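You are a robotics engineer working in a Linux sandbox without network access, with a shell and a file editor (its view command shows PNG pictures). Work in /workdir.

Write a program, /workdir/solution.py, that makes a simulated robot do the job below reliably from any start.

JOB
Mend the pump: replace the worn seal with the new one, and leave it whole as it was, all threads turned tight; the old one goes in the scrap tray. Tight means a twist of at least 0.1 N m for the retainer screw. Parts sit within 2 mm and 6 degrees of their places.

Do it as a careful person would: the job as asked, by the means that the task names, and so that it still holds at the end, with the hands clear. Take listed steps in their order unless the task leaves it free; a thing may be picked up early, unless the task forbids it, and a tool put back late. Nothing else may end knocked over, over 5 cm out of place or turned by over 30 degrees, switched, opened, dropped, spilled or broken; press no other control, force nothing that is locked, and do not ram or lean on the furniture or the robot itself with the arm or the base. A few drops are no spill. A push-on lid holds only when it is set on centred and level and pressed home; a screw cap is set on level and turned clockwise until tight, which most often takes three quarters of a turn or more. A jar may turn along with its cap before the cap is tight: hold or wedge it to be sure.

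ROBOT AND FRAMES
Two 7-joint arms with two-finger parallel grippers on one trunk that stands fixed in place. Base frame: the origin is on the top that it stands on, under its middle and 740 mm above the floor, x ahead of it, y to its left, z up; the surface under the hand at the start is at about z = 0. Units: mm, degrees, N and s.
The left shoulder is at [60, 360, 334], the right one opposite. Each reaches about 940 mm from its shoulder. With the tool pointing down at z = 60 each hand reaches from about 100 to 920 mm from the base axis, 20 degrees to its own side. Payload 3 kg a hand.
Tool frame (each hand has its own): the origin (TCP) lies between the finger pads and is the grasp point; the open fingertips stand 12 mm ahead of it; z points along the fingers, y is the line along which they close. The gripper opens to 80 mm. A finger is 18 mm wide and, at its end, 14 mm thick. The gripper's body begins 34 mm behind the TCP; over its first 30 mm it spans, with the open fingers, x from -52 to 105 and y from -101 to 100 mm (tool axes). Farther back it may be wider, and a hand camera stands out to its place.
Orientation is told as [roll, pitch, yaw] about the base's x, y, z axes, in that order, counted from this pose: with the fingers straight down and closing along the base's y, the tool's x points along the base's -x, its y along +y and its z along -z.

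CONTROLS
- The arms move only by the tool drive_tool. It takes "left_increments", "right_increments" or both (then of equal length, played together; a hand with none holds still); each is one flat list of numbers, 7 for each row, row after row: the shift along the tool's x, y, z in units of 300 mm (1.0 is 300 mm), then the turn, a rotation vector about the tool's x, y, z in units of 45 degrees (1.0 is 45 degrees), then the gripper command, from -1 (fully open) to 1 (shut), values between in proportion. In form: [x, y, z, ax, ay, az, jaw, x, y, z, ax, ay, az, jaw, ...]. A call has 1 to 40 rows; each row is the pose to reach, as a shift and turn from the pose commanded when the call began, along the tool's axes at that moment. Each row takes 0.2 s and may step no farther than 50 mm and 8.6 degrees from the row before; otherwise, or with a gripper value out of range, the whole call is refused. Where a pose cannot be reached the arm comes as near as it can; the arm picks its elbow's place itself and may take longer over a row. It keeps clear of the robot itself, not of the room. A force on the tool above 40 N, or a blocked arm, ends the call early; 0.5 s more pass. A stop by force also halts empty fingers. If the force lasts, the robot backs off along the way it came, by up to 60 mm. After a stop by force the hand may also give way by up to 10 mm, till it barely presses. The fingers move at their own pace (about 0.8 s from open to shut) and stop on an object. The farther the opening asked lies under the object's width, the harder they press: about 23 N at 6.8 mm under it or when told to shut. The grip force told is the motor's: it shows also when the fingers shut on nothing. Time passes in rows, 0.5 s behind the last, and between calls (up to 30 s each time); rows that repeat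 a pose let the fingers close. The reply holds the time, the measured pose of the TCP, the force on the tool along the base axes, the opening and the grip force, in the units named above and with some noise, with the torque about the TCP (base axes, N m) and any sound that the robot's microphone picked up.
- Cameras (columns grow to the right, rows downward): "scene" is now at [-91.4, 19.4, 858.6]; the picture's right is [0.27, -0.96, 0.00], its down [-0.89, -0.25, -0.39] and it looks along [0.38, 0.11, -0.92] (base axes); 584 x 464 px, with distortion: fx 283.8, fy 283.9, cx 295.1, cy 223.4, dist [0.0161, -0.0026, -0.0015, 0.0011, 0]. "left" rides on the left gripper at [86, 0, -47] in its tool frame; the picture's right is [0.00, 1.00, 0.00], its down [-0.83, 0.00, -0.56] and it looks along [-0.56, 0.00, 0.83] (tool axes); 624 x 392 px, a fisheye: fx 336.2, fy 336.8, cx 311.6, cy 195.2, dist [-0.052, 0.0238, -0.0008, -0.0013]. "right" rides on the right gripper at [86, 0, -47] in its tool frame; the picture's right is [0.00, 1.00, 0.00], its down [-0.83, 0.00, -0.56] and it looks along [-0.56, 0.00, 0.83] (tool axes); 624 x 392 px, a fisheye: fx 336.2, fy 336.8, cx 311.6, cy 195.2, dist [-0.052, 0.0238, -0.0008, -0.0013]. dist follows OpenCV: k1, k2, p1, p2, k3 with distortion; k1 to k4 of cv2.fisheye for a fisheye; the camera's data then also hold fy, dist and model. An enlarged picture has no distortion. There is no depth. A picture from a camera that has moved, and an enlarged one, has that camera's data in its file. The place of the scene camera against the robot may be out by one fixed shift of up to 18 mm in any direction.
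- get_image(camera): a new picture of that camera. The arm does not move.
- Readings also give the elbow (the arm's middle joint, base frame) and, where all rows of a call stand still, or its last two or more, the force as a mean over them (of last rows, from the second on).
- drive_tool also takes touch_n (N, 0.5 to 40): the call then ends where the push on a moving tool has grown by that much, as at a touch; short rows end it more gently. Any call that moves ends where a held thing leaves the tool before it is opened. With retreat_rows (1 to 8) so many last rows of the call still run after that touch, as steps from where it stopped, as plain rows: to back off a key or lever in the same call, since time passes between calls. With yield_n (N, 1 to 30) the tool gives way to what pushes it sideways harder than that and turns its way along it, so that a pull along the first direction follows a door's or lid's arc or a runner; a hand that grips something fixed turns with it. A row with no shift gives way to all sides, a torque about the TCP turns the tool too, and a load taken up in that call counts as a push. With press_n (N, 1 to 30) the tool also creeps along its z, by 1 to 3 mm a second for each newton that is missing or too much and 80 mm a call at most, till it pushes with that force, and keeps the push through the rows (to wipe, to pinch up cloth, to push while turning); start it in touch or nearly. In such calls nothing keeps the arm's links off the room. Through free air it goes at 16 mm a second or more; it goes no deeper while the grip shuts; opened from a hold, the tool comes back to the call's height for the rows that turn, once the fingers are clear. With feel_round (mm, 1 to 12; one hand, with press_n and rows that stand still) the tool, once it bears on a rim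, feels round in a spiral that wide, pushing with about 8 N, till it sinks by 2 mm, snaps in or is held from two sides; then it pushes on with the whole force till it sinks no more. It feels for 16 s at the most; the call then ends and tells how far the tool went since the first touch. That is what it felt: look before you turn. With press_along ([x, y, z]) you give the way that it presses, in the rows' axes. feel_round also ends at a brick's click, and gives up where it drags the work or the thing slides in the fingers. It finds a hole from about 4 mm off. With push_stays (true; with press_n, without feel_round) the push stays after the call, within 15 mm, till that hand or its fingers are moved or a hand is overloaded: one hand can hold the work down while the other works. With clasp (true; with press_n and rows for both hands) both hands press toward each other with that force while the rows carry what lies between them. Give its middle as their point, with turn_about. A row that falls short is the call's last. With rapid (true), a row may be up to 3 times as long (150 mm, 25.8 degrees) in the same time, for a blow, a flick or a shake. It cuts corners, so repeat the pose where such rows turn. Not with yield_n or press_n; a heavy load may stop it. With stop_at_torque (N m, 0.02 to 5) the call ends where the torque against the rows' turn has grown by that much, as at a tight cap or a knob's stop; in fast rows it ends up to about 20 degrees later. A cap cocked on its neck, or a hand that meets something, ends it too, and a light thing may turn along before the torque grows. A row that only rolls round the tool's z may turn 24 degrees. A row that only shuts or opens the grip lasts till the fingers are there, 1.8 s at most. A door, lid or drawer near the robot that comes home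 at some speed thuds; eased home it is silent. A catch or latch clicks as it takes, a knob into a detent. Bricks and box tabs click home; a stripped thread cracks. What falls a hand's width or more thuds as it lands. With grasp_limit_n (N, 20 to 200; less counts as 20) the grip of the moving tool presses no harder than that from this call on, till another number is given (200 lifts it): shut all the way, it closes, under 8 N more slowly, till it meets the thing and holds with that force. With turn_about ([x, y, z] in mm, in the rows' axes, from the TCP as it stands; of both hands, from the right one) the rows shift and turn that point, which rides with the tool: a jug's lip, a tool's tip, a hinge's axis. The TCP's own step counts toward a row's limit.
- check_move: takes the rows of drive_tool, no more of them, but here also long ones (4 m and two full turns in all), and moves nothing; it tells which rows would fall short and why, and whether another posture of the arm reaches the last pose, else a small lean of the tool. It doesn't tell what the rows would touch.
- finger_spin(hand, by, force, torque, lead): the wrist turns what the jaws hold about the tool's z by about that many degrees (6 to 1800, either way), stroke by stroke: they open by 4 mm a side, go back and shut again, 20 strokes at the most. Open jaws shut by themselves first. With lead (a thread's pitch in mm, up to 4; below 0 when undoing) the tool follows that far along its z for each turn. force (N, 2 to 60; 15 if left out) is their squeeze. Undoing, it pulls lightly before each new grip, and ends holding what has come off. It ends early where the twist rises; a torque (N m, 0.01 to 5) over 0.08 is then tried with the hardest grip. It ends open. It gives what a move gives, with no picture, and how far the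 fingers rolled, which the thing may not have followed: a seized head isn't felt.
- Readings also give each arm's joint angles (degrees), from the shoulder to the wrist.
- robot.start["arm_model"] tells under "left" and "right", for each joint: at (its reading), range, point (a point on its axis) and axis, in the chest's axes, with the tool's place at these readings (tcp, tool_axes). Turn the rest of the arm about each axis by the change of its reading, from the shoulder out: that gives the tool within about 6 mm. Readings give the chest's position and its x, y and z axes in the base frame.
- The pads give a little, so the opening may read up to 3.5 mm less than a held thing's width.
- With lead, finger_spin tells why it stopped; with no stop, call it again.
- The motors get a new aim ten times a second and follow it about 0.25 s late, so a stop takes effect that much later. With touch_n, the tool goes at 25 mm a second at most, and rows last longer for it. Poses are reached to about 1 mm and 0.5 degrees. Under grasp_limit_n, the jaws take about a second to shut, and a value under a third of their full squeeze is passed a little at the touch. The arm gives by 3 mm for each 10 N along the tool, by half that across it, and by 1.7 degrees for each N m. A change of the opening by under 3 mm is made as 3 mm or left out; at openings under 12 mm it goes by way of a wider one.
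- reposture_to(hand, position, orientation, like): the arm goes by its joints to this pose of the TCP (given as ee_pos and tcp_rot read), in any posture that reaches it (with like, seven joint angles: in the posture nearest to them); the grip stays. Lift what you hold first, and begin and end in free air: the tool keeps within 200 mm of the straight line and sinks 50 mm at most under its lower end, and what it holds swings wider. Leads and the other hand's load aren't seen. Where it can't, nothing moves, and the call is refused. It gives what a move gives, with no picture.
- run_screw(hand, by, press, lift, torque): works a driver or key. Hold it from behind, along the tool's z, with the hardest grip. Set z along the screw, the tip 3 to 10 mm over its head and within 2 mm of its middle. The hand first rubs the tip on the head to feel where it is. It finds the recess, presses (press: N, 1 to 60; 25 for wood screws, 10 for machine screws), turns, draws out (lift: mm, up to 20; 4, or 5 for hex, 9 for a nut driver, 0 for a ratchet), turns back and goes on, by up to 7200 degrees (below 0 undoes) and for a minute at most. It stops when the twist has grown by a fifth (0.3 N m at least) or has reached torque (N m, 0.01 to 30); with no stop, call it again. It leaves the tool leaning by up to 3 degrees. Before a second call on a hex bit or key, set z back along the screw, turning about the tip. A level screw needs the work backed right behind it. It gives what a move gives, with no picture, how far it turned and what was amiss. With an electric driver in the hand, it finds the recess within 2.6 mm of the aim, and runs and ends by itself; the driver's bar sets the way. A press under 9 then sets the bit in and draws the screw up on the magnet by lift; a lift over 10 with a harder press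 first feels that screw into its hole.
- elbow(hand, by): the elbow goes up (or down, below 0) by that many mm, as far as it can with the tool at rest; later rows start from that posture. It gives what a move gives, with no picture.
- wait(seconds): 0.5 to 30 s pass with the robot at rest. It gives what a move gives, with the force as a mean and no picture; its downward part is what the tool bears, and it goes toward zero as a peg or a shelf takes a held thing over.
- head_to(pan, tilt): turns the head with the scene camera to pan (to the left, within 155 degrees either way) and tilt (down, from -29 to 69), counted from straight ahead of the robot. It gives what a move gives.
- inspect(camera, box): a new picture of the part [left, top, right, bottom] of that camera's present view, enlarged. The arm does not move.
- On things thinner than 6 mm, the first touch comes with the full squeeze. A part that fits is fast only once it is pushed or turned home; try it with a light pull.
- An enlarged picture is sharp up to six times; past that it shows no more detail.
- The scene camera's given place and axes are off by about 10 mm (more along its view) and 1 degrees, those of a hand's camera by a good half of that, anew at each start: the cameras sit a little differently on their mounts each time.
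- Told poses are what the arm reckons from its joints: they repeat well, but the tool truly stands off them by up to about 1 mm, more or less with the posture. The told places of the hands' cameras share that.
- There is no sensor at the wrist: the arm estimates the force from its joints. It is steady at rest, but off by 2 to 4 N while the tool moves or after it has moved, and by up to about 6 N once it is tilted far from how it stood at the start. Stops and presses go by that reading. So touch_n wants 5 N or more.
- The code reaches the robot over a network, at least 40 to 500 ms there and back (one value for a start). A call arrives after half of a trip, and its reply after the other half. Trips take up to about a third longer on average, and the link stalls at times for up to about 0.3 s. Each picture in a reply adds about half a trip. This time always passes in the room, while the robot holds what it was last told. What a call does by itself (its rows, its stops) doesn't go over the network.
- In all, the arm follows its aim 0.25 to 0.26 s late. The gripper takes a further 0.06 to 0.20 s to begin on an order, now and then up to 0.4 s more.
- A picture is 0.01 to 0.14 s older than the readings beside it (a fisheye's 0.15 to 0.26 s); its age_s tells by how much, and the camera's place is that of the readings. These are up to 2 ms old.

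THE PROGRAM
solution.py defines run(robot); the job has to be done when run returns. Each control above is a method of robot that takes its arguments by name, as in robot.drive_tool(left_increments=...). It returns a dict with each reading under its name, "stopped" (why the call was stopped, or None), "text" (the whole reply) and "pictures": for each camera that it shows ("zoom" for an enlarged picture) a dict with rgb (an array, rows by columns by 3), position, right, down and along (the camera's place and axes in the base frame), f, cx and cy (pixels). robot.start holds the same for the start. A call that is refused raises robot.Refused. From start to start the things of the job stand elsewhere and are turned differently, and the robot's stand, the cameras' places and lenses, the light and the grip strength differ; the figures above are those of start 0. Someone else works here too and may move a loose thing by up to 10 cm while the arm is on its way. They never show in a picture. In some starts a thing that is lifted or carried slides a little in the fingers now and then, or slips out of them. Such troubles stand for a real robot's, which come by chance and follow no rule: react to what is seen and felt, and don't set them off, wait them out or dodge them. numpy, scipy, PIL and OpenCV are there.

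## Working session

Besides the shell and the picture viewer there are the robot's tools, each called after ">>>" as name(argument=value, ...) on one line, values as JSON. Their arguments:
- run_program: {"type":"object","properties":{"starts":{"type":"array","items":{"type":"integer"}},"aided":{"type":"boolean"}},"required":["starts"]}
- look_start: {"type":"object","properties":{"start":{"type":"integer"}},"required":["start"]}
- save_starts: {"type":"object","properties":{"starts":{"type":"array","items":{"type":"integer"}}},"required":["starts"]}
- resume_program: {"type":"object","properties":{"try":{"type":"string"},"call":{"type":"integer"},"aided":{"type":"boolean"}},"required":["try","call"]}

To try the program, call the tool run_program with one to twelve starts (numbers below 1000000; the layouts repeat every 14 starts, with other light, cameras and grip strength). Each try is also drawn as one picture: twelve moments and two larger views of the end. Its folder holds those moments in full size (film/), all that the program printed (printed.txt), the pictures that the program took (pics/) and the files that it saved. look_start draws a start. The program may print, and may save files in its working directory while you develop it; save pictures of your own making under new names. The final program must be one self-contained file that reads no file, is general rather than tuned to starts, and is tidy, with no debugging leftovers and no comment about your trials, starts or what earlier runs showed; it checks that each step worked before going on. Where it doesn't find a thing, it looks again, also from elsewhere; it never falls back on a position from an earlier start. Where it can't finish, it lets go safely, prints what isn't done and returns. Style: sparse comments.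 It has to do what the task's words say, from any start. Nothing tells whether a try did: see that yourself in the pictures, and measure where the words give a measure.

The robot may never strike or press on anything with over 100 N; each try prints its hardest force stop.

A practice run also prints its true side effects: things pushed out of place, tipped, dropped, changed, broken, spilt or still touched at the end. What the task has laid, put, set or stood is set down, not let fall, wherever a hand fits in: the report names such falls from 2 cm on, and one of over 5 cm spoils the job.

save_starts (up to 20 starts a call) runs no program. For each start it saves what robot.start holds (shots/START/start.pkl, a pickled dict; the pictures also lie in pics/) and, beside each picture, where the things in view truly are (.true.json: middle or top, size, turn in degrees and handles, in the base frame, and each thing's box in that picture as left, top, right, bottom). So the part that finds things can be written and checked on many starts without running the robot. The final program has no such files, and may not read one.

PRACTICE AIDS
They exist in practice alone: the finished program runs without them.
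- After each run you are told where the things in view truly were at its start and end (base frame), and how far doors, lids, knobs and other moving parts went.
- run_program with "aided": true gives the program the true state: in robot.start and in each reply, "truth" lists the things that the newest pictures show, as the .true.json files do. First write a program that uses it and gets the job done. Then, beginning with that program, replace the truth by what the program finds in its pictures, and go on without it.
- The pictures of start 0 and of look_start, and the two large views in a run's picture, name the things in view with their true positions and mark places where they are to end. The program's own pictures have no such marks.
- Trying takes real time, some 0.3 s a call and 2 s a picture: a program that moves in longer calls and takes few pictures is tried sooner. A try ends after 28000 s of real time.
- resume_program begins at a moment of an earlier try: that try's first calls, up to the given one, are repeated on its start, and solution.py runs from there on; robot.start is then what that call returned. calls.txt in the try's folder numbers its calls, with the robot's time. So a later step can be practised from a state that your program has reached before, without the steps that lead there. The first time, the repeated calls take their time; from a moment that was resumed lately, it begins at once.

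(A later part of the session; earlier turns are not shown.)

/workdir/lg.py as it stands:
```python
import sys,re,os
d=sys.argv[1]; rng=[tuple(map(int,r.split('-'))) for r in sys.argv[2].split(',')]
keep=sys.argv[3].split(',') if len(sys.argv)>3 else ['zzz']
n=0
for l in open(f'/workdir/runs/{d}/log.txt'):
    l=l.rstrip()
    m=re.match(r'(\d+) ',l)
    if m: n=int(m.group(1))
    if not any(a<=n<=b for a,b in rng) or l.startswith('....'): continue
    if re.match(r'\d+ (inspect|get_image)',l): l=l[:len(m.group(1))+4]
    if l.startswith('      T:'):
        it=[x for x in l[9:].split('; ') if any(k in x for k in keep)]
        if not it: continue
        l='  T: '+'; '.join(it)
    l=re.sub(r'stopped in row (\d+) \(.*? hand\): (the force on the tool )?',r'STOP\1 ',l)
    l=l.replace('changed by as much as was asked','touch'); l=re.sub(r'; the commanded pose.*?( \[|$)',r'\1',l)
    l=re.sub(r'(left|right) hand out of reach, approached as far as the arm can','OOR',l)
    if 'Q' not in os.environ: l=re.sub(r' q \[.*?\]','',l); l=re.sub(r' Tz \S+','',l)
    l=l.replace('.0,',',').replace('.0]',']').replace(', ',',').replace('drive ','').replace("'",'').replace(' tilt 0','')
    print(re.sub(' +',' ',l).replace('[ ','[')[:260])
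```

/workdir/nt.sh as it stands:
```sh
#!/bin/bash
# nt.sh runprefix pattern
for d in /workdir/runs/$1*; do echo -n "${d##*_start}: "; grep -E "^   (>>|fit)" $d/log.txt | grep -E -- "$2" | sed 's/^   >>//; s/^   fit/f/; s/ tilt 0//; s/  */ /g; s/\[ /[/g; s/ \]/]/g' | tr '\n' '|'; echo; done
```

View /workdir/pics/m.png

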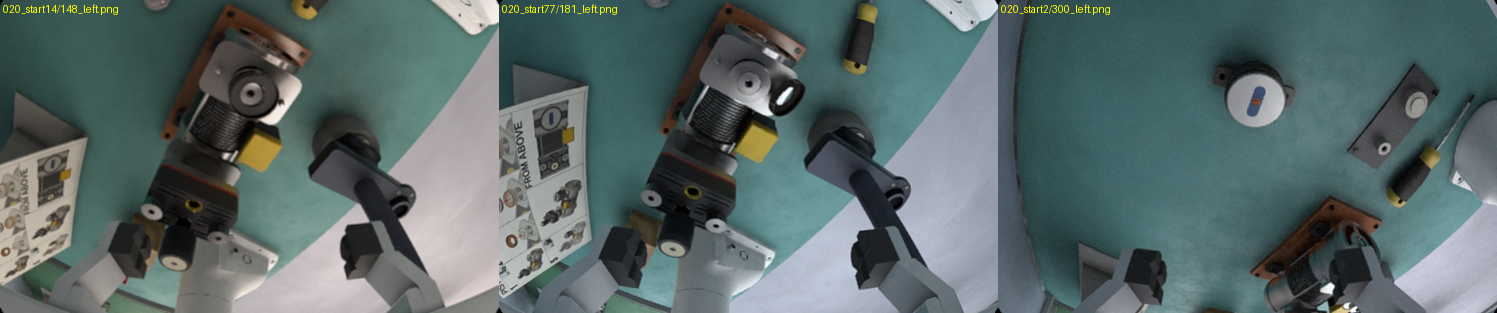

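```bash
cd /workdir && python3 lg.py 020_start77 62-68,79-81 | grep -v ' ins$'; ./nt.sh 020 ' tip ' | python3 -c "
import sys,re,numpy as np
for l in sys.stdin:
    o=[]
    for m in re.finditer(r'tip \[(.*?)\] \[(.*?)\] (\S+) (\S+) \[(.*?)\]',l):
        a,b,c=[np.array(m.group(k).split(),float)[:2] for k in (1,2,5)]; o.append('%s%s%s'%((a-b).round(1),(c-b).round(1),m.group(3)))
    print(l.split(':')[0],re.sub(' +',' ',' '.join(o[:1]+o[2:3]+o[4:5])))
"; ./nt.sh 020 ' screw ' | sed -E 's/\([^)]*\) //g'; ./nt.sh 020 'install|driver down' | sed 's/install //g'
```

```text
 fit62 BIT 2 [321.4 -75.9 208.3] [-0.7 -0.5 -0. ] yaw -89.7 score 0.86
 >>62 tip [-4.5 -1.4 191.5] [-4. -0.7 191.5] 0.86 21.1 [-3.9 -0.3 192.8]
63 r 110.1 [190.5,-40.3,381.8] [0.2,-6.3,89.7] F [0.7,0.5,-2.1] g 41.8 28.8
 fit64 RETAINER 2 [189.9 -38.7 133.6] [-0.6 1.7 0. ] yaw 0.0 score 0.79
 fit64 HEAD 2 [190. -38.8 151.9] [0.1 -0.1 0. ] yaw 0.0 score 0.92
 >>64 head [-0.5 1.6 151.9] 149.7
65 r 111.5 [189,-42.9,359.3] [0,-5.7,90.2] F [0.6,1.2,-1.2] g 41.8 28.7
66 r 112.9 [189.4,-42.6,348] [0,-5.7,90.2] F [0.3,0.3,-0.3] g 41.8 29.2 {touch_n: 7}
67 r 115.0 [189.4,-42.6,343.8] [0.2,-6.2,89.6] F [-0.3,-0.7,0.3] g 41.8 29.8 {touch_n: 6} STOP8 touch
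68 r 117.6 [189.7,-42.1,343.7] [0.5,-6.4,89.6] F [-1.6,-1.3,10.6] g 41.8 29.2 {press_n: 14}
79 r 130.3 [189.4,-43.1,359.5] [0.2,-5.9,90] F [0.1,1.1,-0.7] g 41.8 29.1
80 r 131.9 [190.1,-42.3,347] [-0.3,-6,90] F [-0.7,-0.2,-1.8] g 41.8 29.1 {touch_n: 7}
81 r 134.3 [189.9,-42.8,341.4] [-0.1,-5.6,90] F [-1,0.2,-1.4] g 41.8 28.6 {touch_n: 6} STOP9 touch
1 [-0.2 0.1][0.3 0. ]0.81 [-0.4 0.2][-0.3 0. ]0.72 [-0.3 0.2][1.3 0.1]0.7
11 [1.1 0.7][-0.9 -1.5]0.83 [0.9 0.8][-1.6 -1.6]0.84 [1.5 0.9][-0.6 -2. ]0.71
12 [ 2.9 -0.5][-1.3 -1.2]0.79 [4.1 0.4][-1.9 -1.8]0.76 [4.5 0.4][-1. -1.4]0.77
14 [-0.4 0.1][ 1.8 -0.1]0.87
2 [-1.2 0.3][-0.3 0.3]0.8 [-0.5 0.7][-0.8 0.2]0.78 [-2.3 0.5][0.1 0. ]0.68
3 [0.5 0.4][-2.8 1.9]0.83 [-0.4 0. ][-3. 2.1]0.66 [0.3 0.2][-2.3 2.1]0.8
39 [-0.2 1. ][-0.2 0.8]0.83 [1.2 1.1][-1. -0.4]0.72 [0.6 0.9][0.1 0.1]0.76
40 [ 1.1 -0.3][-1.8 1.3]0.8 [ 0.7 -0.3][-2. 1.1]0.7 [ 1. -0.1][-1.1 0.7]0.78
5 [-0.5 0.2][-0.9 1.8]0.87 [-0.7 -0.3][-1.7 0.8]0.72 [ 0.2 -0.1][-1.4 2. ]0.83
7 [ 0.2 -0.5][-0.5 1. ]0.88 [ 0.4 -0.1][-1.7 0.5]0.72 [0.8 0. ][-0.5 0.8]0.82
77 [-0.5 -0.7][0.1 0.4]0.86
8 [ 2.8 -0.3][-2.2 -1.2]0.81 [ 2.9 -0.2][-2.8 -1.1]0.67 [ 2.8 -0.3][-2.7 -1.4]0.72
1: 71 screw -2.7 155.9 [0.4 0.9]|193 screw -0.2 149.5 [0.8 0.7]|
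11: 71 screw -2.8 156.0 [0.7 0.6]|204 screw -2.7 149.8 [0.2 0.5]|
12: 71 screw -2.8 155.7 [0.1 0.9]|197 screw 0.1 149.7 [-0.4 1.]|
14: 73 screw -2.3 156.2 [0.4 1.2]|
2: 71 screw -2.9 155.7 [-0.2 -0.]|194 screw -2.6 149.7 [-0.2 0.4]|
3: 70 screw -2.6 155.9 [0.3 0.4]|194 screw -2.7 149.9 [0.2 1.]|
39: 72 screw -3.1 155.9 [0.7 1.3]|196 screw -2.9 149.7 [-0.3 0.4]|
40: 71 screw -2.5 156.0 [-0.4 1.]|197 screw -2.5 150.0 [-0.6 0.8]|
5: 75 screw -2.9 155.9 [0.2 0.6]|197 screw -2.9 149.7 [0.5 0.6]|
7: 74 screw -2.7 155.7 [-0.3 0.5]|206 screw -2.5 150.1 [-0.1 0.2]|
77: 69 screw 0.4 153.0 [0.5 0.7]|84 screw -2.0 156.1 [0.6 0.5]|
8: 74 screw -3.0 156.0 [0.3 0.1]|197 screw -3.0 149.7 [0.3 0.5]|
1: 142 new seal -1.5 [0.3 -0.5]|158 retainer -0.4 -2.1 [0.3 -0.9]|232 driver down [-0.3 -0.9 -64.2] [-1.3 -3.5 -2.6]|259 cylinder 9.5 8.2 -0.2 [-0.3 -0.9]|
11: 153 new seal -0.2 [-0.1 -0.2]|169 retainer 5.5 -1.5 [0.1 -0.]|243 driver down [0.9 -0.1 -63.9] [2.1 1. -0.8]|269 cylinder 9.6 0.4 [-0. 0.9]|
12: 146 new seal 0.2 [0.1 -0.]|162 retainer 0.7 -0.5 [0.1 -0.7]|236 driver down [0.6 0.1 -64.1] [0.3 0.7 -1.6]|262 cylinder 9.1 -0.1 [0.2 -0.2]|
14: 
2: 143 new seal -1.4 [0.3 -0.5]|159 retainer 5.6 -0.8 [0.2 -0.4]|233 driver down [0.2 -0.4 -10.1] [1. -0.7 -3.4]|234 driver down [0.4 1.3 -63.2] [0.2 -0.8 -3.]|272 cylinder 11.3 8.0 6.2 [2.4 -5.7]|280 cylinder 24.6 -0.9 [-0.9 -0.2]|
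3: 142 new seal 2.4 -3.6 [1.2 -1.5]|158 retainer 5.9 -0.7 [-0.5 -0.8]|233 driver down [0.5 1.4 -64.] [0.2 -1. -0.7]|259 cylinder 0.5 0.5 [0.4 -0.3]|
39: 144 new seal -0.9 [0.6 -0.6]|160 retainer -1.8 -2.2 [-0.4 -0.4]|235 driver down [0.7 -0.1 -63.6] [0.2 -0.3 -3.3]|261 cylinder 8.5 -0.4 [-0.4 0.5]|
40: 146 new seal -1.5 [0.1 -0.3]|162 retainer -0.1 -1.3 [-0.1 -0.7]|236 driver down [1.1 0.5 -63.7] [4. 0.6 -1.4]|262 cylinder 8.3 -0.2 [-0.4 -0.3]|
5: 146 new seal -0.2 [-0.2 -0.5]|162 retainer 1.2 -0.2 [0.1 -0.2]|236 driver down [-0.7 0.6 -63.7] [1.2 -1. -1.1]|263 cylinder 11.2 10.2 0.4 [-0. -0.]|
7: 155 new seal -0.5 [-0.1 -0.4]|171 retainer 0.3 0.1 [-0.1 0.6]|245 driver down [-0. 0.8 -63.8] [0.3 2.4 -2.7]|272 cylinder 10.9 10.6 0.7 [1. 0.3]|
77: 
8: 145 new seal -0.8 [-0. 0.2]|161 retainer 6.5 0.1 [0.4 -0.3]|236 driver down [0.8 -0.1 -64.] [-0.5 1.4 -2.]|262 cylinder 9.0 -0.1 [0.5 -0.4]|
```

```bash
cd /workdir && ls && cat build.sh && cat dev/base.py dev/vision.py dev/shapes.py
```

```text
__pycache__
build.sh
dev
ed.py
last.sh
lg.py
mont.py
nt.sh
off.py
pics
pm.py
runs
shots
solution.py
start0
tags.py
#!/bin/bash
# build.sh [final|extra files]
cd /workdir
if [ "$1" = final ]; then cat dev/base.py dev/vision.py dev/shapes.py dev/motion.py dev/job.py | grep -v '#D$' > solution.py
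else cat dev/base.py dev/vision.py dev/shapes.py dev/motion.py dev/job.py dev/debug.py "$@" > solution.py; fi
python3 -m py_compile solution.py; wc -l solution.py
from contextlib import suppress

import cv2
import numpy as np
from scipy.optimize import least_squares
from scipy.spatial.transform import Rotation as Rot

UP = np.array([0.0, 0.0, 1.0])
DOWN = np.diag([-1.0, 1.0, -1.0])


class Trouble(Exception):
    """A step did not work and cannot be put right."""


class Dropped(Trouble):
    """The hand has lost what it held."""


def vec(*a):
    return np.array(a, float)


def distance(a, b):
    return np.linalg.norm(np.subtract(a, b), axis=-1)


def at_height(p, z):
    return vec(p[0], p[1], z)


def heading(deg):
    return vec(np.cos(np.radians(deg)), np.sin(np.radians(deg)), 0)


def bearing(v):
    return float(np.degrees(np.arctan2(v[1], v[0])))


def wrap(deg, period=360):
    return (deg + period / 2) % period - period / 2


def frame(yaw, pitch=0.0, roll=0.0):
    return Rot.from_euler("xyz", [roll, pitch, yaw], degrees=True).as_matrix() @ DOWN


def turned(yaw):
    return frame(yaw) @ DOWN


def leaning(towards, lean, yaw):
    """The tool pointing down, with its wrist leant towards a bearing."""
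    return Rot.from_rotvec(heading(towards + 90) * lean, degrees=True).as_matrix() @ frame(yaw)


def angles(R):
    return Rot.from_matrix(R @ DOWN).as_euler("xyz", degrees=True)


class View:
    """A picture and its camera; `fix` corrects the camera's place and axes."""

    def __init__(self, picture, fix=np.zeros(6)):
        self.picture, self.fix = picture, fix
        self.rgb = picture["rgb"].astype(np.float32) / 255 if "rgb" in picture else None
        axes = Rot.from_matrix([picture["right"], picture["down"], picture["along"]]).as_matrix()
        self.eye = picture["position"] + fix[:3] @ axes
        self.axes = Rot.from_rotvec(fix[3:], degrees=True).as_matrix() @ axes
        self.f = vec(picture["f"], picture.get("fy", picture["f"]))
        self.middle = vec(picture["cx"], picture["cy"])

    def project(self, points):
        c = (np.asarray(points, float) - self.eye) @ self.axes.T
        xy = c[..., :2] / np.maximum(c[..., 2:], 1e-3)
        if "dist" in self.picture:
            k, r = self.picture["dist"], np.linalg.norm(xy, axis=-1, keepdims=True) + 1e-9
            t = np.arctan(r) if self.picture.get("model") == "fisheye" else np.minimum(r, 2)
            xy = xy * t / r * (1 + k[0] * t**2 + k[1] * t**4)
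        return xy * self.f + self.middle

    def scale(self, point):
        """Pixels to the millimetre."""
        return self.f[0] / np.linalg.norm(point - self.eye)

    def sees(self, points):
        uv = self.project(points)
        return np.all((uv > 2) & (uv < vec(*self.rgb.shape[1::-1]) - 3), axis=-1)

    def blurred(self, sigma):
        return cv2.GaussianBlur(self.rgb, (0, 0), max(sigma, 0.6))

    def colours(self, points, sigma=1.0):
        return sample(self.blurred(sigma), self.project(points), cv2.BORDER_CONSTANT)

    def plan(self, centre, half, step, R=np.eye(3)):
        """The picture laid out on a plane: its colours and their places."""
        s = np.arange(-half, half + step / 2, step)
        grid = centre + s[:, None, None] * R[:, 0] + s[None, :, None] * R[:, 1]
        return self.colours(grid, 0.5 * step * self.scale(centre)), grid


def sample(image, uv, border=cv2.BORDER_REPLICATE):
    flat = uv.reshape(-1, uv.shape[-2], 2).astype(np.float32)
    return cv2.remap(image, flat, None, cv2.INTER_LINEAR, borderMode=border).reshape(*uv.shape[:-1], -1)


def tinted(rgb, hue, spread, saturation, value=0.06):
    h, s, v = cv2.split(cv2.cvtColor(rgb.reshape(-1, 1, 3), cv2.COLOR_RGB2HSV))
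    return ((np.abs(wrap(h - hue)) < spread) & (s > saturation) & (v > value)).reshape(rgb.shape[:-1])


class Blob:
    """The convex patch that a piece of a mask covers on a plan."""

    def __init__(self, outline, grid):
        hull = cv2.convexHull(outline)
        inside = cv2.fillConvexPoly(np.zeros(grid.shape[:2], np.uint8), hull, 1) > 0
        self.points = grid[inside]
        self.centre = self.points.mean(0)
        self.along = np.linalg.eigh(np.cov(self.points.T))[1][:, -1]
        _, size, turn = cv2.minAreaRect(hull)
        self.width, self.length = (np.sort(size) + 1) * np.linalg.norm(grid[1, 0] - grid[0, 0])
        self.turn = wrap(-turn, 90)


def blobs(mask, grid, close=1):
    mask = cv2.morphologyEx(mask.astype(np.uint8), cv2.MORPH_OPEN, np.ones((3, 3)))
    mask = cv2.morphologyEx(mask, cv2.MORPH_CLOSE, cv2.getStructuringElement(cv2.MORPH_ELLIPSE, (close, close)))
    outlines = cv2.findContours(mask, cv2.RETR_EXTERNAL, cv2.CHAIN_APPROX_SIMPLE)[0]
    return [Blob(outline, grid) for outline in outlines if cv2.contourArea(outline) > 20]


class Shape:
    """A turned part: its rims (radius, height), its solid rings and any further lines."""

    def __init__(self, rims=(), rings=(), lines=()):
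        lines = [circle(r, z) for r, z in rims] + list(lines)
        self.points = np.vstack(lines)
        self.tangents = np.vstack([np.gradient(line, axis=0) for line in lines])
        self.rims, self.rings = rims, np.reshape(rings, (-1, 4))

    def visible(self, eye):
        ray = (eye - self.points) / np.linalg.norm(eye - self.points, axis=1, keepdims=True)
        on_ray = self.points + np.arange(0.8, 70, 0.5)[:, None, None] * ray
        r, z = np.linalg.norm(on_ray[..., :2], axis=-1)[..., None], on_ray[..., 2:]
        inner, outer, foot, top = self.rings.T
        return ~np.any((r >= inner) & (r < outer - 0.2) & (z > foot) & (z < top - 0.2), axis=(0, 2))


def circle(radius, z, centre=(0, 0), arc=(0, 360)):
    a = np.radians(np.arange(*arc, 360 / int(14 + 1.6 * radius)))
    return np.c_[centre[0] + radius * np.cos(a), centre[1] + radius * np.sin(a), np.full(len(a), z)]


def edge_field(rgb):
    """Thin edges, each as its strength times its doubled direction."""
    image = np.sqrt(rgb + 0.01)
    gx, gy = cv2.Sobel(image, cv2.CV_32F, 1, 0), cv2.Sobel(image, cv2.CV_32F, 0, 1)
    power = (gx**2 + gy**2).mean(-1) + 1e-12
    floor = 1.5 * np.median(np.sqrt(power)) + 0.008
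    thin = cv2.Canny((gx * 4000).astype(np.int16), (gy * 4000).astype(np.int16),
                     2500 * floor, 4500 * floor, L2gradient=True) > 0
    field = np.dstack([(gx**2 - gy**2).mean(-1), 2 * (gx * gy).mean(-1)])
    return (field * (thin / (power + floor**2))[..., None]).astype(np.float32)


def sweep(view, shape, centre, half, count=4):
    """The likeliest places of a round shape that stands on the plane through centre."""
    total = 0
    for radius, z in shape.rims[:2]:
        step = np.clip(shape.rims[0][0] / 12, 0.6, 1.5)
        rgb, grid = view.plan(centre + UP * z, half, step)
        field = edge_field(cv2.GaussianBlur(rgb, (0, 0), 0.7))
        s = np.arange(-int(radius / step) - 4, int(radius / step) + 5)
        around = s[None] + 1j * s[:, None]
        ring = np.exp(2j * np.angle(around) - (abs(around) - radius / step) ** 2 / 2.5) * step / (2 * np.pi * radius)
        total = total + cv2.filter2D(field[..., 0], -1, ring.real) + cv2.filter2D(field[..., 1], -1, ring.imag)
    peaks = (total == cv2.dilate(total, np.ones((15, 15)))) & (total > 0.3)
    SW[:] = np.sort(total[peaks])[::-1][:count].round(2).tolist()  #D
    return grid[peaks][np.argsort(-total[peaks])[:count]] - UP * z


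SW = []  #D
class Fit:
    """The pose, within `spread` (mm and degrees, axes of R) of a guess, that lays a shape on the edges."""

    def __init__(self, view, shape, p, spread, R=np.eye(3), pivot=0.0):
        shown = shape.visible(R.T @ (view.eye - p)) & view.sees(p + shape.points @ R.T)
        self.p, self.R, self.score = p, R, 0.0
        if shown.sum() < 12:
            return
        points, field = shape.points[shown], edge_field(view.blurred(1.2))
        way = view.project(p + (points + 0.1 * shape.tangents[shown]) @ R.T) - view.project(p + points @ R.T)
        doubled = 2 * np.arctan2(way[:, 0], -way[:, 1])
        wanted = np.c_[np.cos(doubled), np.sin(doubled)]

        def poses(x):
            turned = R @ Rot.from_rotvec(x[:, 3:], degrees=True).as_matrix()
            return p + x[:, :3] @ R.T + pivot * (R[:, 2] - turned[:, :, 2]), turned

        rng, spread = np.random.default_rng(0), np.r_[spread, np.zeros(6 - len(spread))]
        x = rng.uniform(-1, 1, (2500, 6)) * spread
        x[:400] *= 0.25
        for blur in np.geomspace(np.clip(spread[:3].max() / 12, 0.4, 1.5), 0.15, 11):
            sigma = max(blur * view.scale(p), 1.2)
            places, turns = poses(x)
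            uv = view.project(places[:, None] + points @ turns.transpose(0, 2, 1))
            met = sample(cv2.GaussianBlur(field, (0, 0), sigma), uv, cv2.BORDER_CONSTANT)
            scores = np.einsum("knc,nc->k", met, wanted) * 2.5 * sigma / len(points)
            best = x[np.argsort(-scores)[:30]]
            a, b, c = best[rng.integers(30, size=(3, 300))]
            jitter = rng.normal(size=(300, 6)) * blur * [0.5, 0.5, 0.5, 1.5, 1.5, 1.5]
            x = np.clip(np.vstack([best, a + rng.uniform(0, 0.9, (300, 1)) * (b - c) + jitter]), -spread, spread)
        (self.p,), (self.R,) = poses(best[:1])
        self.score = float(scores.max())

    @property
    def tilt(self):
        return float(np.degrees(np.arccos(np.clip(self.R[2, 2], -1, 1))))


def stroke(a, b, count):
    return np.linspace(vec(*a), vec(*b), count)


BLUE, GREEN, RED, ORANGE = (225, 22, 0.42), (132, 20, 0.45), (357, 14, 0.5), (28, 18, 0.3)
REED = [circle(5, 48.4, (0, 10), (0, 180)), circle(5, 48.4, (0, -10), (180, 360)),
        stroke((5, -10, 48.4), (5, 10, 48.4), 24), stroke((-5, -10, 48.4), (-5, 10, 48.4), 24)]
FINS = [(28.5, z) for z in (17, 20.7, 22.8, 26.7, 28.8, 32.7, 34.8, 38.7)]
CYLINDER = Shape([(26, 47), (25, 48), (26, 42.2)] + FINS, [(0, 28.5, 17, 38.7), (0, 26, 0, 47), (0, 25, 0, 48)], REED)
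PISTON = Shape([(10.1, 4.2), (11, 3.2), (3.8, 4.2), (2.8, 3.2)], [(3.8, 10.4, 0, 4.2), (3, 11, 0, 3.2)])
CUP = [(20.75, 8.5), (11.25, 2), (19.7, 8.2), (21.35, 1.2)]
WALL = [(19.8, 21.4, 0, 7.5), (19.8, 20.8, 0, 8.4), (11.3, 21.4, 0, 2)]
SEAL = Shape(CUP, WALL)
LIP = Shape(lines=[circle(r, z, arc=(-65, 66)) for r, z in ((20.75, 8.5), (19.7, 8.2), (21.35, 1.2))])
KNOB = [(19.35, 5.9), (12.6, 15), (19.1, 0.5)]
RETAINER = Shape(KNOB, [(0, 19.3, 0.6, 5.9), (0, 12.7, 0, 15)])
CORNERS = [(42, 57, 0), (-42, 57, 0), (-42, -57, 0), (42, -57, 0)]
TRAY = Shape(lines=[stroke(CORNERS[k - 1], CORNERS[k], 30) for k in range(4)])
HOLE = Shape([(5.5, 0), (3.5, -2.6)])
HEAD = Shape([(5.4, -0.9), (4.4, 0.4)])
BIT = Shape(lines=[stroke((0, 2.85, 9), (0, 2.85, 20), 8), stroke((0, -2.85, 9), (0, -2.85, 20), 8),
                   circle(2.85, 9, arc=(-70, 71)), circle(2.85, 9, arc=(-60, 61))])


def find_reed(view, near, half=35):
    """The blue valve reed on the cylinder's top."""
    rgb, grid = view.plan(near, half, 0.15)
    blue = cv2.GaussianBlur((rgb[..., 2] - rgb[..., 1]) / (rgb[..., 2] + rgb[..., 1] + 0.02), (0, 0), 1.5)
    found = [blob for level in np.arange(0.02, 0.16, 0.02) for blob in blobs(blue > level, grid, 15)
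             if 25 < blob.length < 35 and 2.5 < blob.length / blob.width < 3.6]
    return found[(len(found) - 1) // 2] if found else None


def find_cross(view, near, half):
    """The white cross on the driver's top: its middle and its turn."""
    rgb, grid = view.plan(near, half, 1.0)
    blue = tinted(rgb, *BLUE)
    ring = cv2.circle(np.zeros((27, 27), np.float32), (13, 13), 12, 1)
    inside = cv2.filter2D(blue.astype(np.float32), -1, ring / ring.sum()) > 0.9
    if not (inside & ~blue).any():
        return None
    middle = grid[inside][rgb[inside, 0].argmax()]
    rgb, grid = view.plan(middle, 12, 0.15)
    points = grid[rgb[..., 0] > (np.median(rgb[..., 0]) + rgb[..., 0].max()) / 2]
    spokes = (points - points.mean(0)) @ [1, 1j, 0]
    return points.mean(0), np.degrees(np.angle((spokes**4).sum())) / 4


def find_tray(view, near, half):
    rgb, grid = view.plan(near, half, 1.0)
    for blob in blobs(tinted(rgb, *RED), grid, 7):
        if 45 < blob.width < 125 and 80 < blob.length < 150:
            return blob
    return None
```

```bash
cd /workdir && cat dev/motion.py dev/debug.py
```

```text
class Link:
    """The robot's controls and its newest readings."""

    def __init__(self, robot):
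        self.robot, self.now = robot, robot.start

    def __call__(self, name, **args):
        reply = getattr(self.robot, name)(**args)
        if "left_ee_pos" in reply:
            self.now = reply
        return reply

    def heard(self, sound):
        return any(line.startswith("heard") and sound in line for line in self.now["text"].split("\n"))

    def look(self, camera, fix=np.zeros(6)):
        return View(self("get_image", camera=camera)["pictures"][camera], fix)

    def zoom(self, camera, view, point, radius):
        size = vec(*view.rgb.shape[1::-1])
        half = int(np.clip(radius * view.scale(point), 52, size[1] / 2 - 1))
        u, v = np.clip(view.project(point), half, size - half).astype(int).tolist()
        reply = self("inspect", camera=camera, box=[u - half, v - half, u + half, v + half])
        return View(reply["pictures"]["zoom"], view.fix)


class Arm:
    def __init__(self, link, side):
        self.link, self.side = link, side
        self.model = link.now["arm_model"][side]
        self.chest = vec(*link.now["chest position"])
        self.shoulder = self.chest + self.model["point"][0]
        self.first = self.p, self.R, link.now["pictures"][side]
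        self.opening, self.fix, self.table = 80.0, np.zeros(6), 0.0

    def read(self, name):
        return np.array(self.link.now[f"{self.side}_{name}"], float)

    p = property(lambda self: self.read("ee_pos"))
    R = property(lambda self: frame(*self.read("tcp_rot")[::-1]))
    q = property(lambda self: self.read("joint angles"))

    def holds(self, width):
        return abs(self.read("finger_gap") - width) < 4.5 and self.read("grasp_force") > 2

    def level(self, p, height):
        return at_height(p, self.table + height)

    def look(self):
        return self.link.look(self.side, self.fix)

    def zoom(self, point, radius):
        p, R, picture = self.first
        return self.link.zoom(self.side, View(picture, self.fix), p + R @ self.R.T @ (point - self.p), radius)

    def calibrate(self, mark, stances):
        """Finds the camera's mounting error from several views of the reed; returns the reed."""
        prior, sightings = np.r_[np.zeros(6), mark], []
        weights = 0.15 / vec(4, 4, 4, 0.5, 0.5, 0.5, 100, 100, 2)

        def misses(x):
            seen = [(View(camera, x[:6]).project(x[6:]) - uv) / scale for camera, uv, scale in sightings]
            return np.r_[np.ravel(seen), (x - prior) * weights]

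        for yaw, pitch, aside, back in stances:
            R = frame(yaw, pitch)
            for farther in (0, 25):
                self.go(mark - R @ [0, aside, back + farther], R)
                view = self.zoom(mark, 40 if sightings else 75)
                reed = find_reed(view, mark, 35 if sightings else 70)
                if reed:
                    break
            else:
                raise Trouble(f"the {self.side} camera does not find the cylinder")
            camera = {key: value for key, value in view.picture.items() if key != "rgb"}
            sightings.append((camera, view.project(reed.centre), view.scale(mark)))
            solved = least_squares(misses, np.r_[self.fix, mark])
            self.fix, mark = solved.x[:6], solved.x[6:]
        self.table = mark[2] - prior[8]
        note("cal", self.side, solved.x.round(3).tolist(), np.abs(solved.fun[:-9]).max().round(2))  #D
        return mark, wrap(bearing(reed.along) - 90, 180)

    def row(self, p, R):
        turn = Rot.from_matrix(self.R.T @ R).as_rotvec(degrees=True)
        return [*((p - self.p) @ self.R / 300).tolist(), *(turn / 45).tolist(), 1 - self.opening / 40]

    def can_reach(self, *poses):
        rows = [x for pose in poses for x in self.row(*pose)]
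        return self.link("check_move", **{f"{self.side}_increments": rows})["text"].startswith("every")

    def play(self, poses, **options):
        """Sends poses as rows; tells whether a touch ended the move."""
        while poses:
            rows = [self.row(*pose) for pose in poses[:40]]
            count = next((k for k, row in enumerate(rows) if np.linalg.norm(row[3:6]) > 3.7), len(rows))
            reply = self.link("drive_tool", **{f"{self.side}_increments": sum(rows[:count], [])}, **options)
            stopped = reply["stopped"]
            if stopped and "left the tool" in stopped:
                raise Dropped(stopped)
            if stopped and options:
                return True
            if stopped or (distance(self.p, poses[count - 1][0]) > 15 and "press_n" not in options):
                raise Trouble(stopped or f"the {self.side} arm falls short")
            poses = poses[count:]
        return False

    def follow(self, way, step=40.0, rest=1, **options):
        p, R, legs = self.p, self.R, []
        for p1, R1 in way:
            turn = Rot.from_matrix(R.T @ R1).as_rotvec()
            legs.append((p, R, p1 - p, turn, max(distance(p1, p) / step, np.degrees(distance(turn, 0)) / 7.5, 1e-3)))
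            p, R = p1, R1
        ends = np.cumsum([0] + [leg[4] for leg in legs])
        pace = np.ones(int(np.ceil(ends[-1])))
        if step > 10 and ends[-1] > 1:
            pace = np.r_[0.5, pace[1:], 0.5]
        poses = []
        for s in np.cumsum(pace) / pace.sum() * ends[-1]:
            k = int(np.clip(np.searchsorted(ends, s) - 1, 0, len(legs) - 1))
            p, R, shift, turn, rows = legs[k]
            share = (s - ends[k]) / rows
            poses.append((p + shift * share, R @ Rot.from_rotvec(turn * share).as_matrix()))
        return self.play(poses + poses[-1:] * rest, **options)

    def go(self, p, R=None, **options):
        return self.follow([(p, self.R if R is None else R)], **options)

    def rise(self, by, **options):
        return self.go(self.p + UP * by, **options)

    def hop(self, p, R, height):
        self.follow([(at_height(self.p, max(height, self.p[2])), self.R), (at_height(p, max(height, p[2])), R), (p, R)])

    def grip(self, opening, limit=200):
        self.opening = min(opening, 80)
        with suppress(Dropped):
            self.play([(self.p, self.R)], grasp_limit_n=limit)

    def press(self, force, seconds, **options):
        self.play([(self.p, self.R)] * round(seconds * 5), press_n=force, press_along=(-self.R[2]).tolist(), **options)

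    def pose_at(self, q):
        m, R, t = self.model, np.eye(3), self.chest
        for axis, point, turn in zip(m["axis"], np.array(m["point"]), np.subtract(q, m["at"])):
            S = Rot.from_rotvec(np.radians(turn) * np.array(axis)).as_matrix()
            t, R = t + R @ (point - S @ point), R @ S
        return R @ m["tcp"] + t, Rot.from_matrix(R @ np.transpose(m["tool_axes"])).as_matrix()

    def posture(self, p, R):
        """Joint angles for a pose, with the elbow up."""
        sign, towards = self.model["axis"][0][2], bearing(p - self.shoulder)
        low, high = np.transpose(self.model["range"])
        twist = wrap(sign * (towards - bearing(R[:, 1]) + 90) + 45) - 45

        def miss(q):
            p1, R1 = self.pose_at(q)
            return np.r_[p1 - p, 200 * Rot.from_matrix(R.T @ R1).as_rotvec(), 0.05 * q[2]]

        seed = np.clip([sign * towards, 0, 0, 130, 0, 50, twist], low + 1, high - 1)
        return least_squares(miss, seed, bounds=(low, high), max_nfev=25).x

    def joint_way(self, *postures):
        q, way = self.q, []
        for q1 in np.array(postures, float):
            way += [self.pose_at(q + (q1 - q) * k / 8) for k in range(1, 9)]
            q = q1
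        return way

    def reposture(self, like):
        if np.abs(like - self.q).max() > 12:
            with suppress(self.link.robot.Refused):
                self.link("reposture_to", hand=self.side, position=self.p.tolist(),
                          orientation=angles(self.R).tolist(), like=[float(a) for a in like])

    def straighten(self):
        self.reposture(self.posture(self.p, self.R))

    def swing(self, *poses):
        """A long move by way of the joints, with the elbow up."""
        self.straighten()
        q, way = self.posture(self.p, self.R), []
        for pose in poses:
            q1 = self.posture(*pose)
            way += [self.pose_at(q + (q1 - q) * k / 8) for k in range(1, 8)] + [pose]
            q = q1
        self.follow(way)
        self.straighten()


# ---- development only
import traceback, pickle, re
np.set_printoptions(suppress=True, legacy="1.25")
_LOG = open("log.txt","w")
DBG = dict(n=0, truth={}, prev={}, fits=[])
def log(*a):
    print(*a, file=_LOG); _LOG.flush()
def note(*a):
    log(f"   >>{DBG['n']}",*a)
def true(name):
    t=DBG["truth"].get(name); return t and (t.get("centre") or t.get("top"), t.get("tilt"))
def true_tip(arm,R):
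    t=DBG["truth"].get("electric cross screwdriver shaft"); return t and ((vec(*t["pivot"])-arm.p)@R).round(1)
_call = Link.__call__
def _logged(self, name, **args):
    DBG["n"] += 1
    try:
        o = _call(self, name, **args)
    except self.robot.Refused as e:
        log(DBG["n"], name, "REFUSED", e); raise
    for t in o.get("truth") or []:
        DBG["truth"][t["name"]] = t
    h = args.get("hand") or ("left" if "left_increments" in args else "right" if "right_increments" in args else None)
    if name == "check_move": log(DBG["n"], name, o["text"][:200])
    elif h:
        extra = [l[:160] for l in o["text"].split("\n") if not l.startswith(("clock","left_","right_","chest","head pan","stopped in","stops so far")) and "joints allow" not in l]
        opts = {k: v for k, v in args.items() if not k.endswith("increments") and k not in ("hand","position","orientation","like","press_along")}
        log(DBG["n"], name[:5], h[0], o["clock"], o[h+"_ee_pos"], o[h+"_tcp_rot"], "F", o[h+"_contact_force"], "Tz", o[h+"_ft_torque"][2], "g", o[h+"_finger_gap"], o[h+"_grasp_force"], "q", [round(x) for x in o[h+"_joint angles"]], opts or "", str(o["stopped"] or "")[:110], extra or "")
    elif name in ("inspect", "get_image"):
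        log(DBG["n"], name, args.get("camera"))
    ch = []
    for t in o.get("truth") or []:
        if "shaft" in t["name"]: continue
        s = (t.get("centre") or t.get("top"), t.get("yaw"), t.get("tilt")) if "now" not in t else t["now"]
        key = t["name"] + str("top" in t)
        if DBG["prev"].get(key) != s: ch.append(f"{t['name'][:14]} {s}")
        DBG["prev"][key] = s
    if ch: log("      T:", "; ".join(ch))
    return o
Link.__call__ = _logged
_fit = Fit.__init__
def _fitted(self, view, shape, p, spread, *a, **k):
    _fit(self, view, shape, p, spread, *a, **k)
    name = next((n for n, v in globals().items() if v is shape), "?")
    DBG["fits"].append(dict(n=DBG["n"], cam={k: v for k, v in view.picture.items() if k != "rgb"}, fix=view.fix, shape=name, p=p, spread=spread, args=a, fp=self.p, fR=self.R, score=self.score))
    log(f"   fit{DBG['n']}", name, len(spread), self.p.round(1), (self.p-p).round(1), "tilt", round(self.tilt), "yaw", round(bearing(self.R[:,0]),1), "score", round(self.score,2))
Fit.__init__ = _fitted
_run = run
def run(robot):
    try: _run(robot)
    except Exception: log(traceback.format_exc()); print(traceback.format_exc()[-300:])
    pickle.dump(DBG["fits"], open("fits.pkl","wb"))
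```

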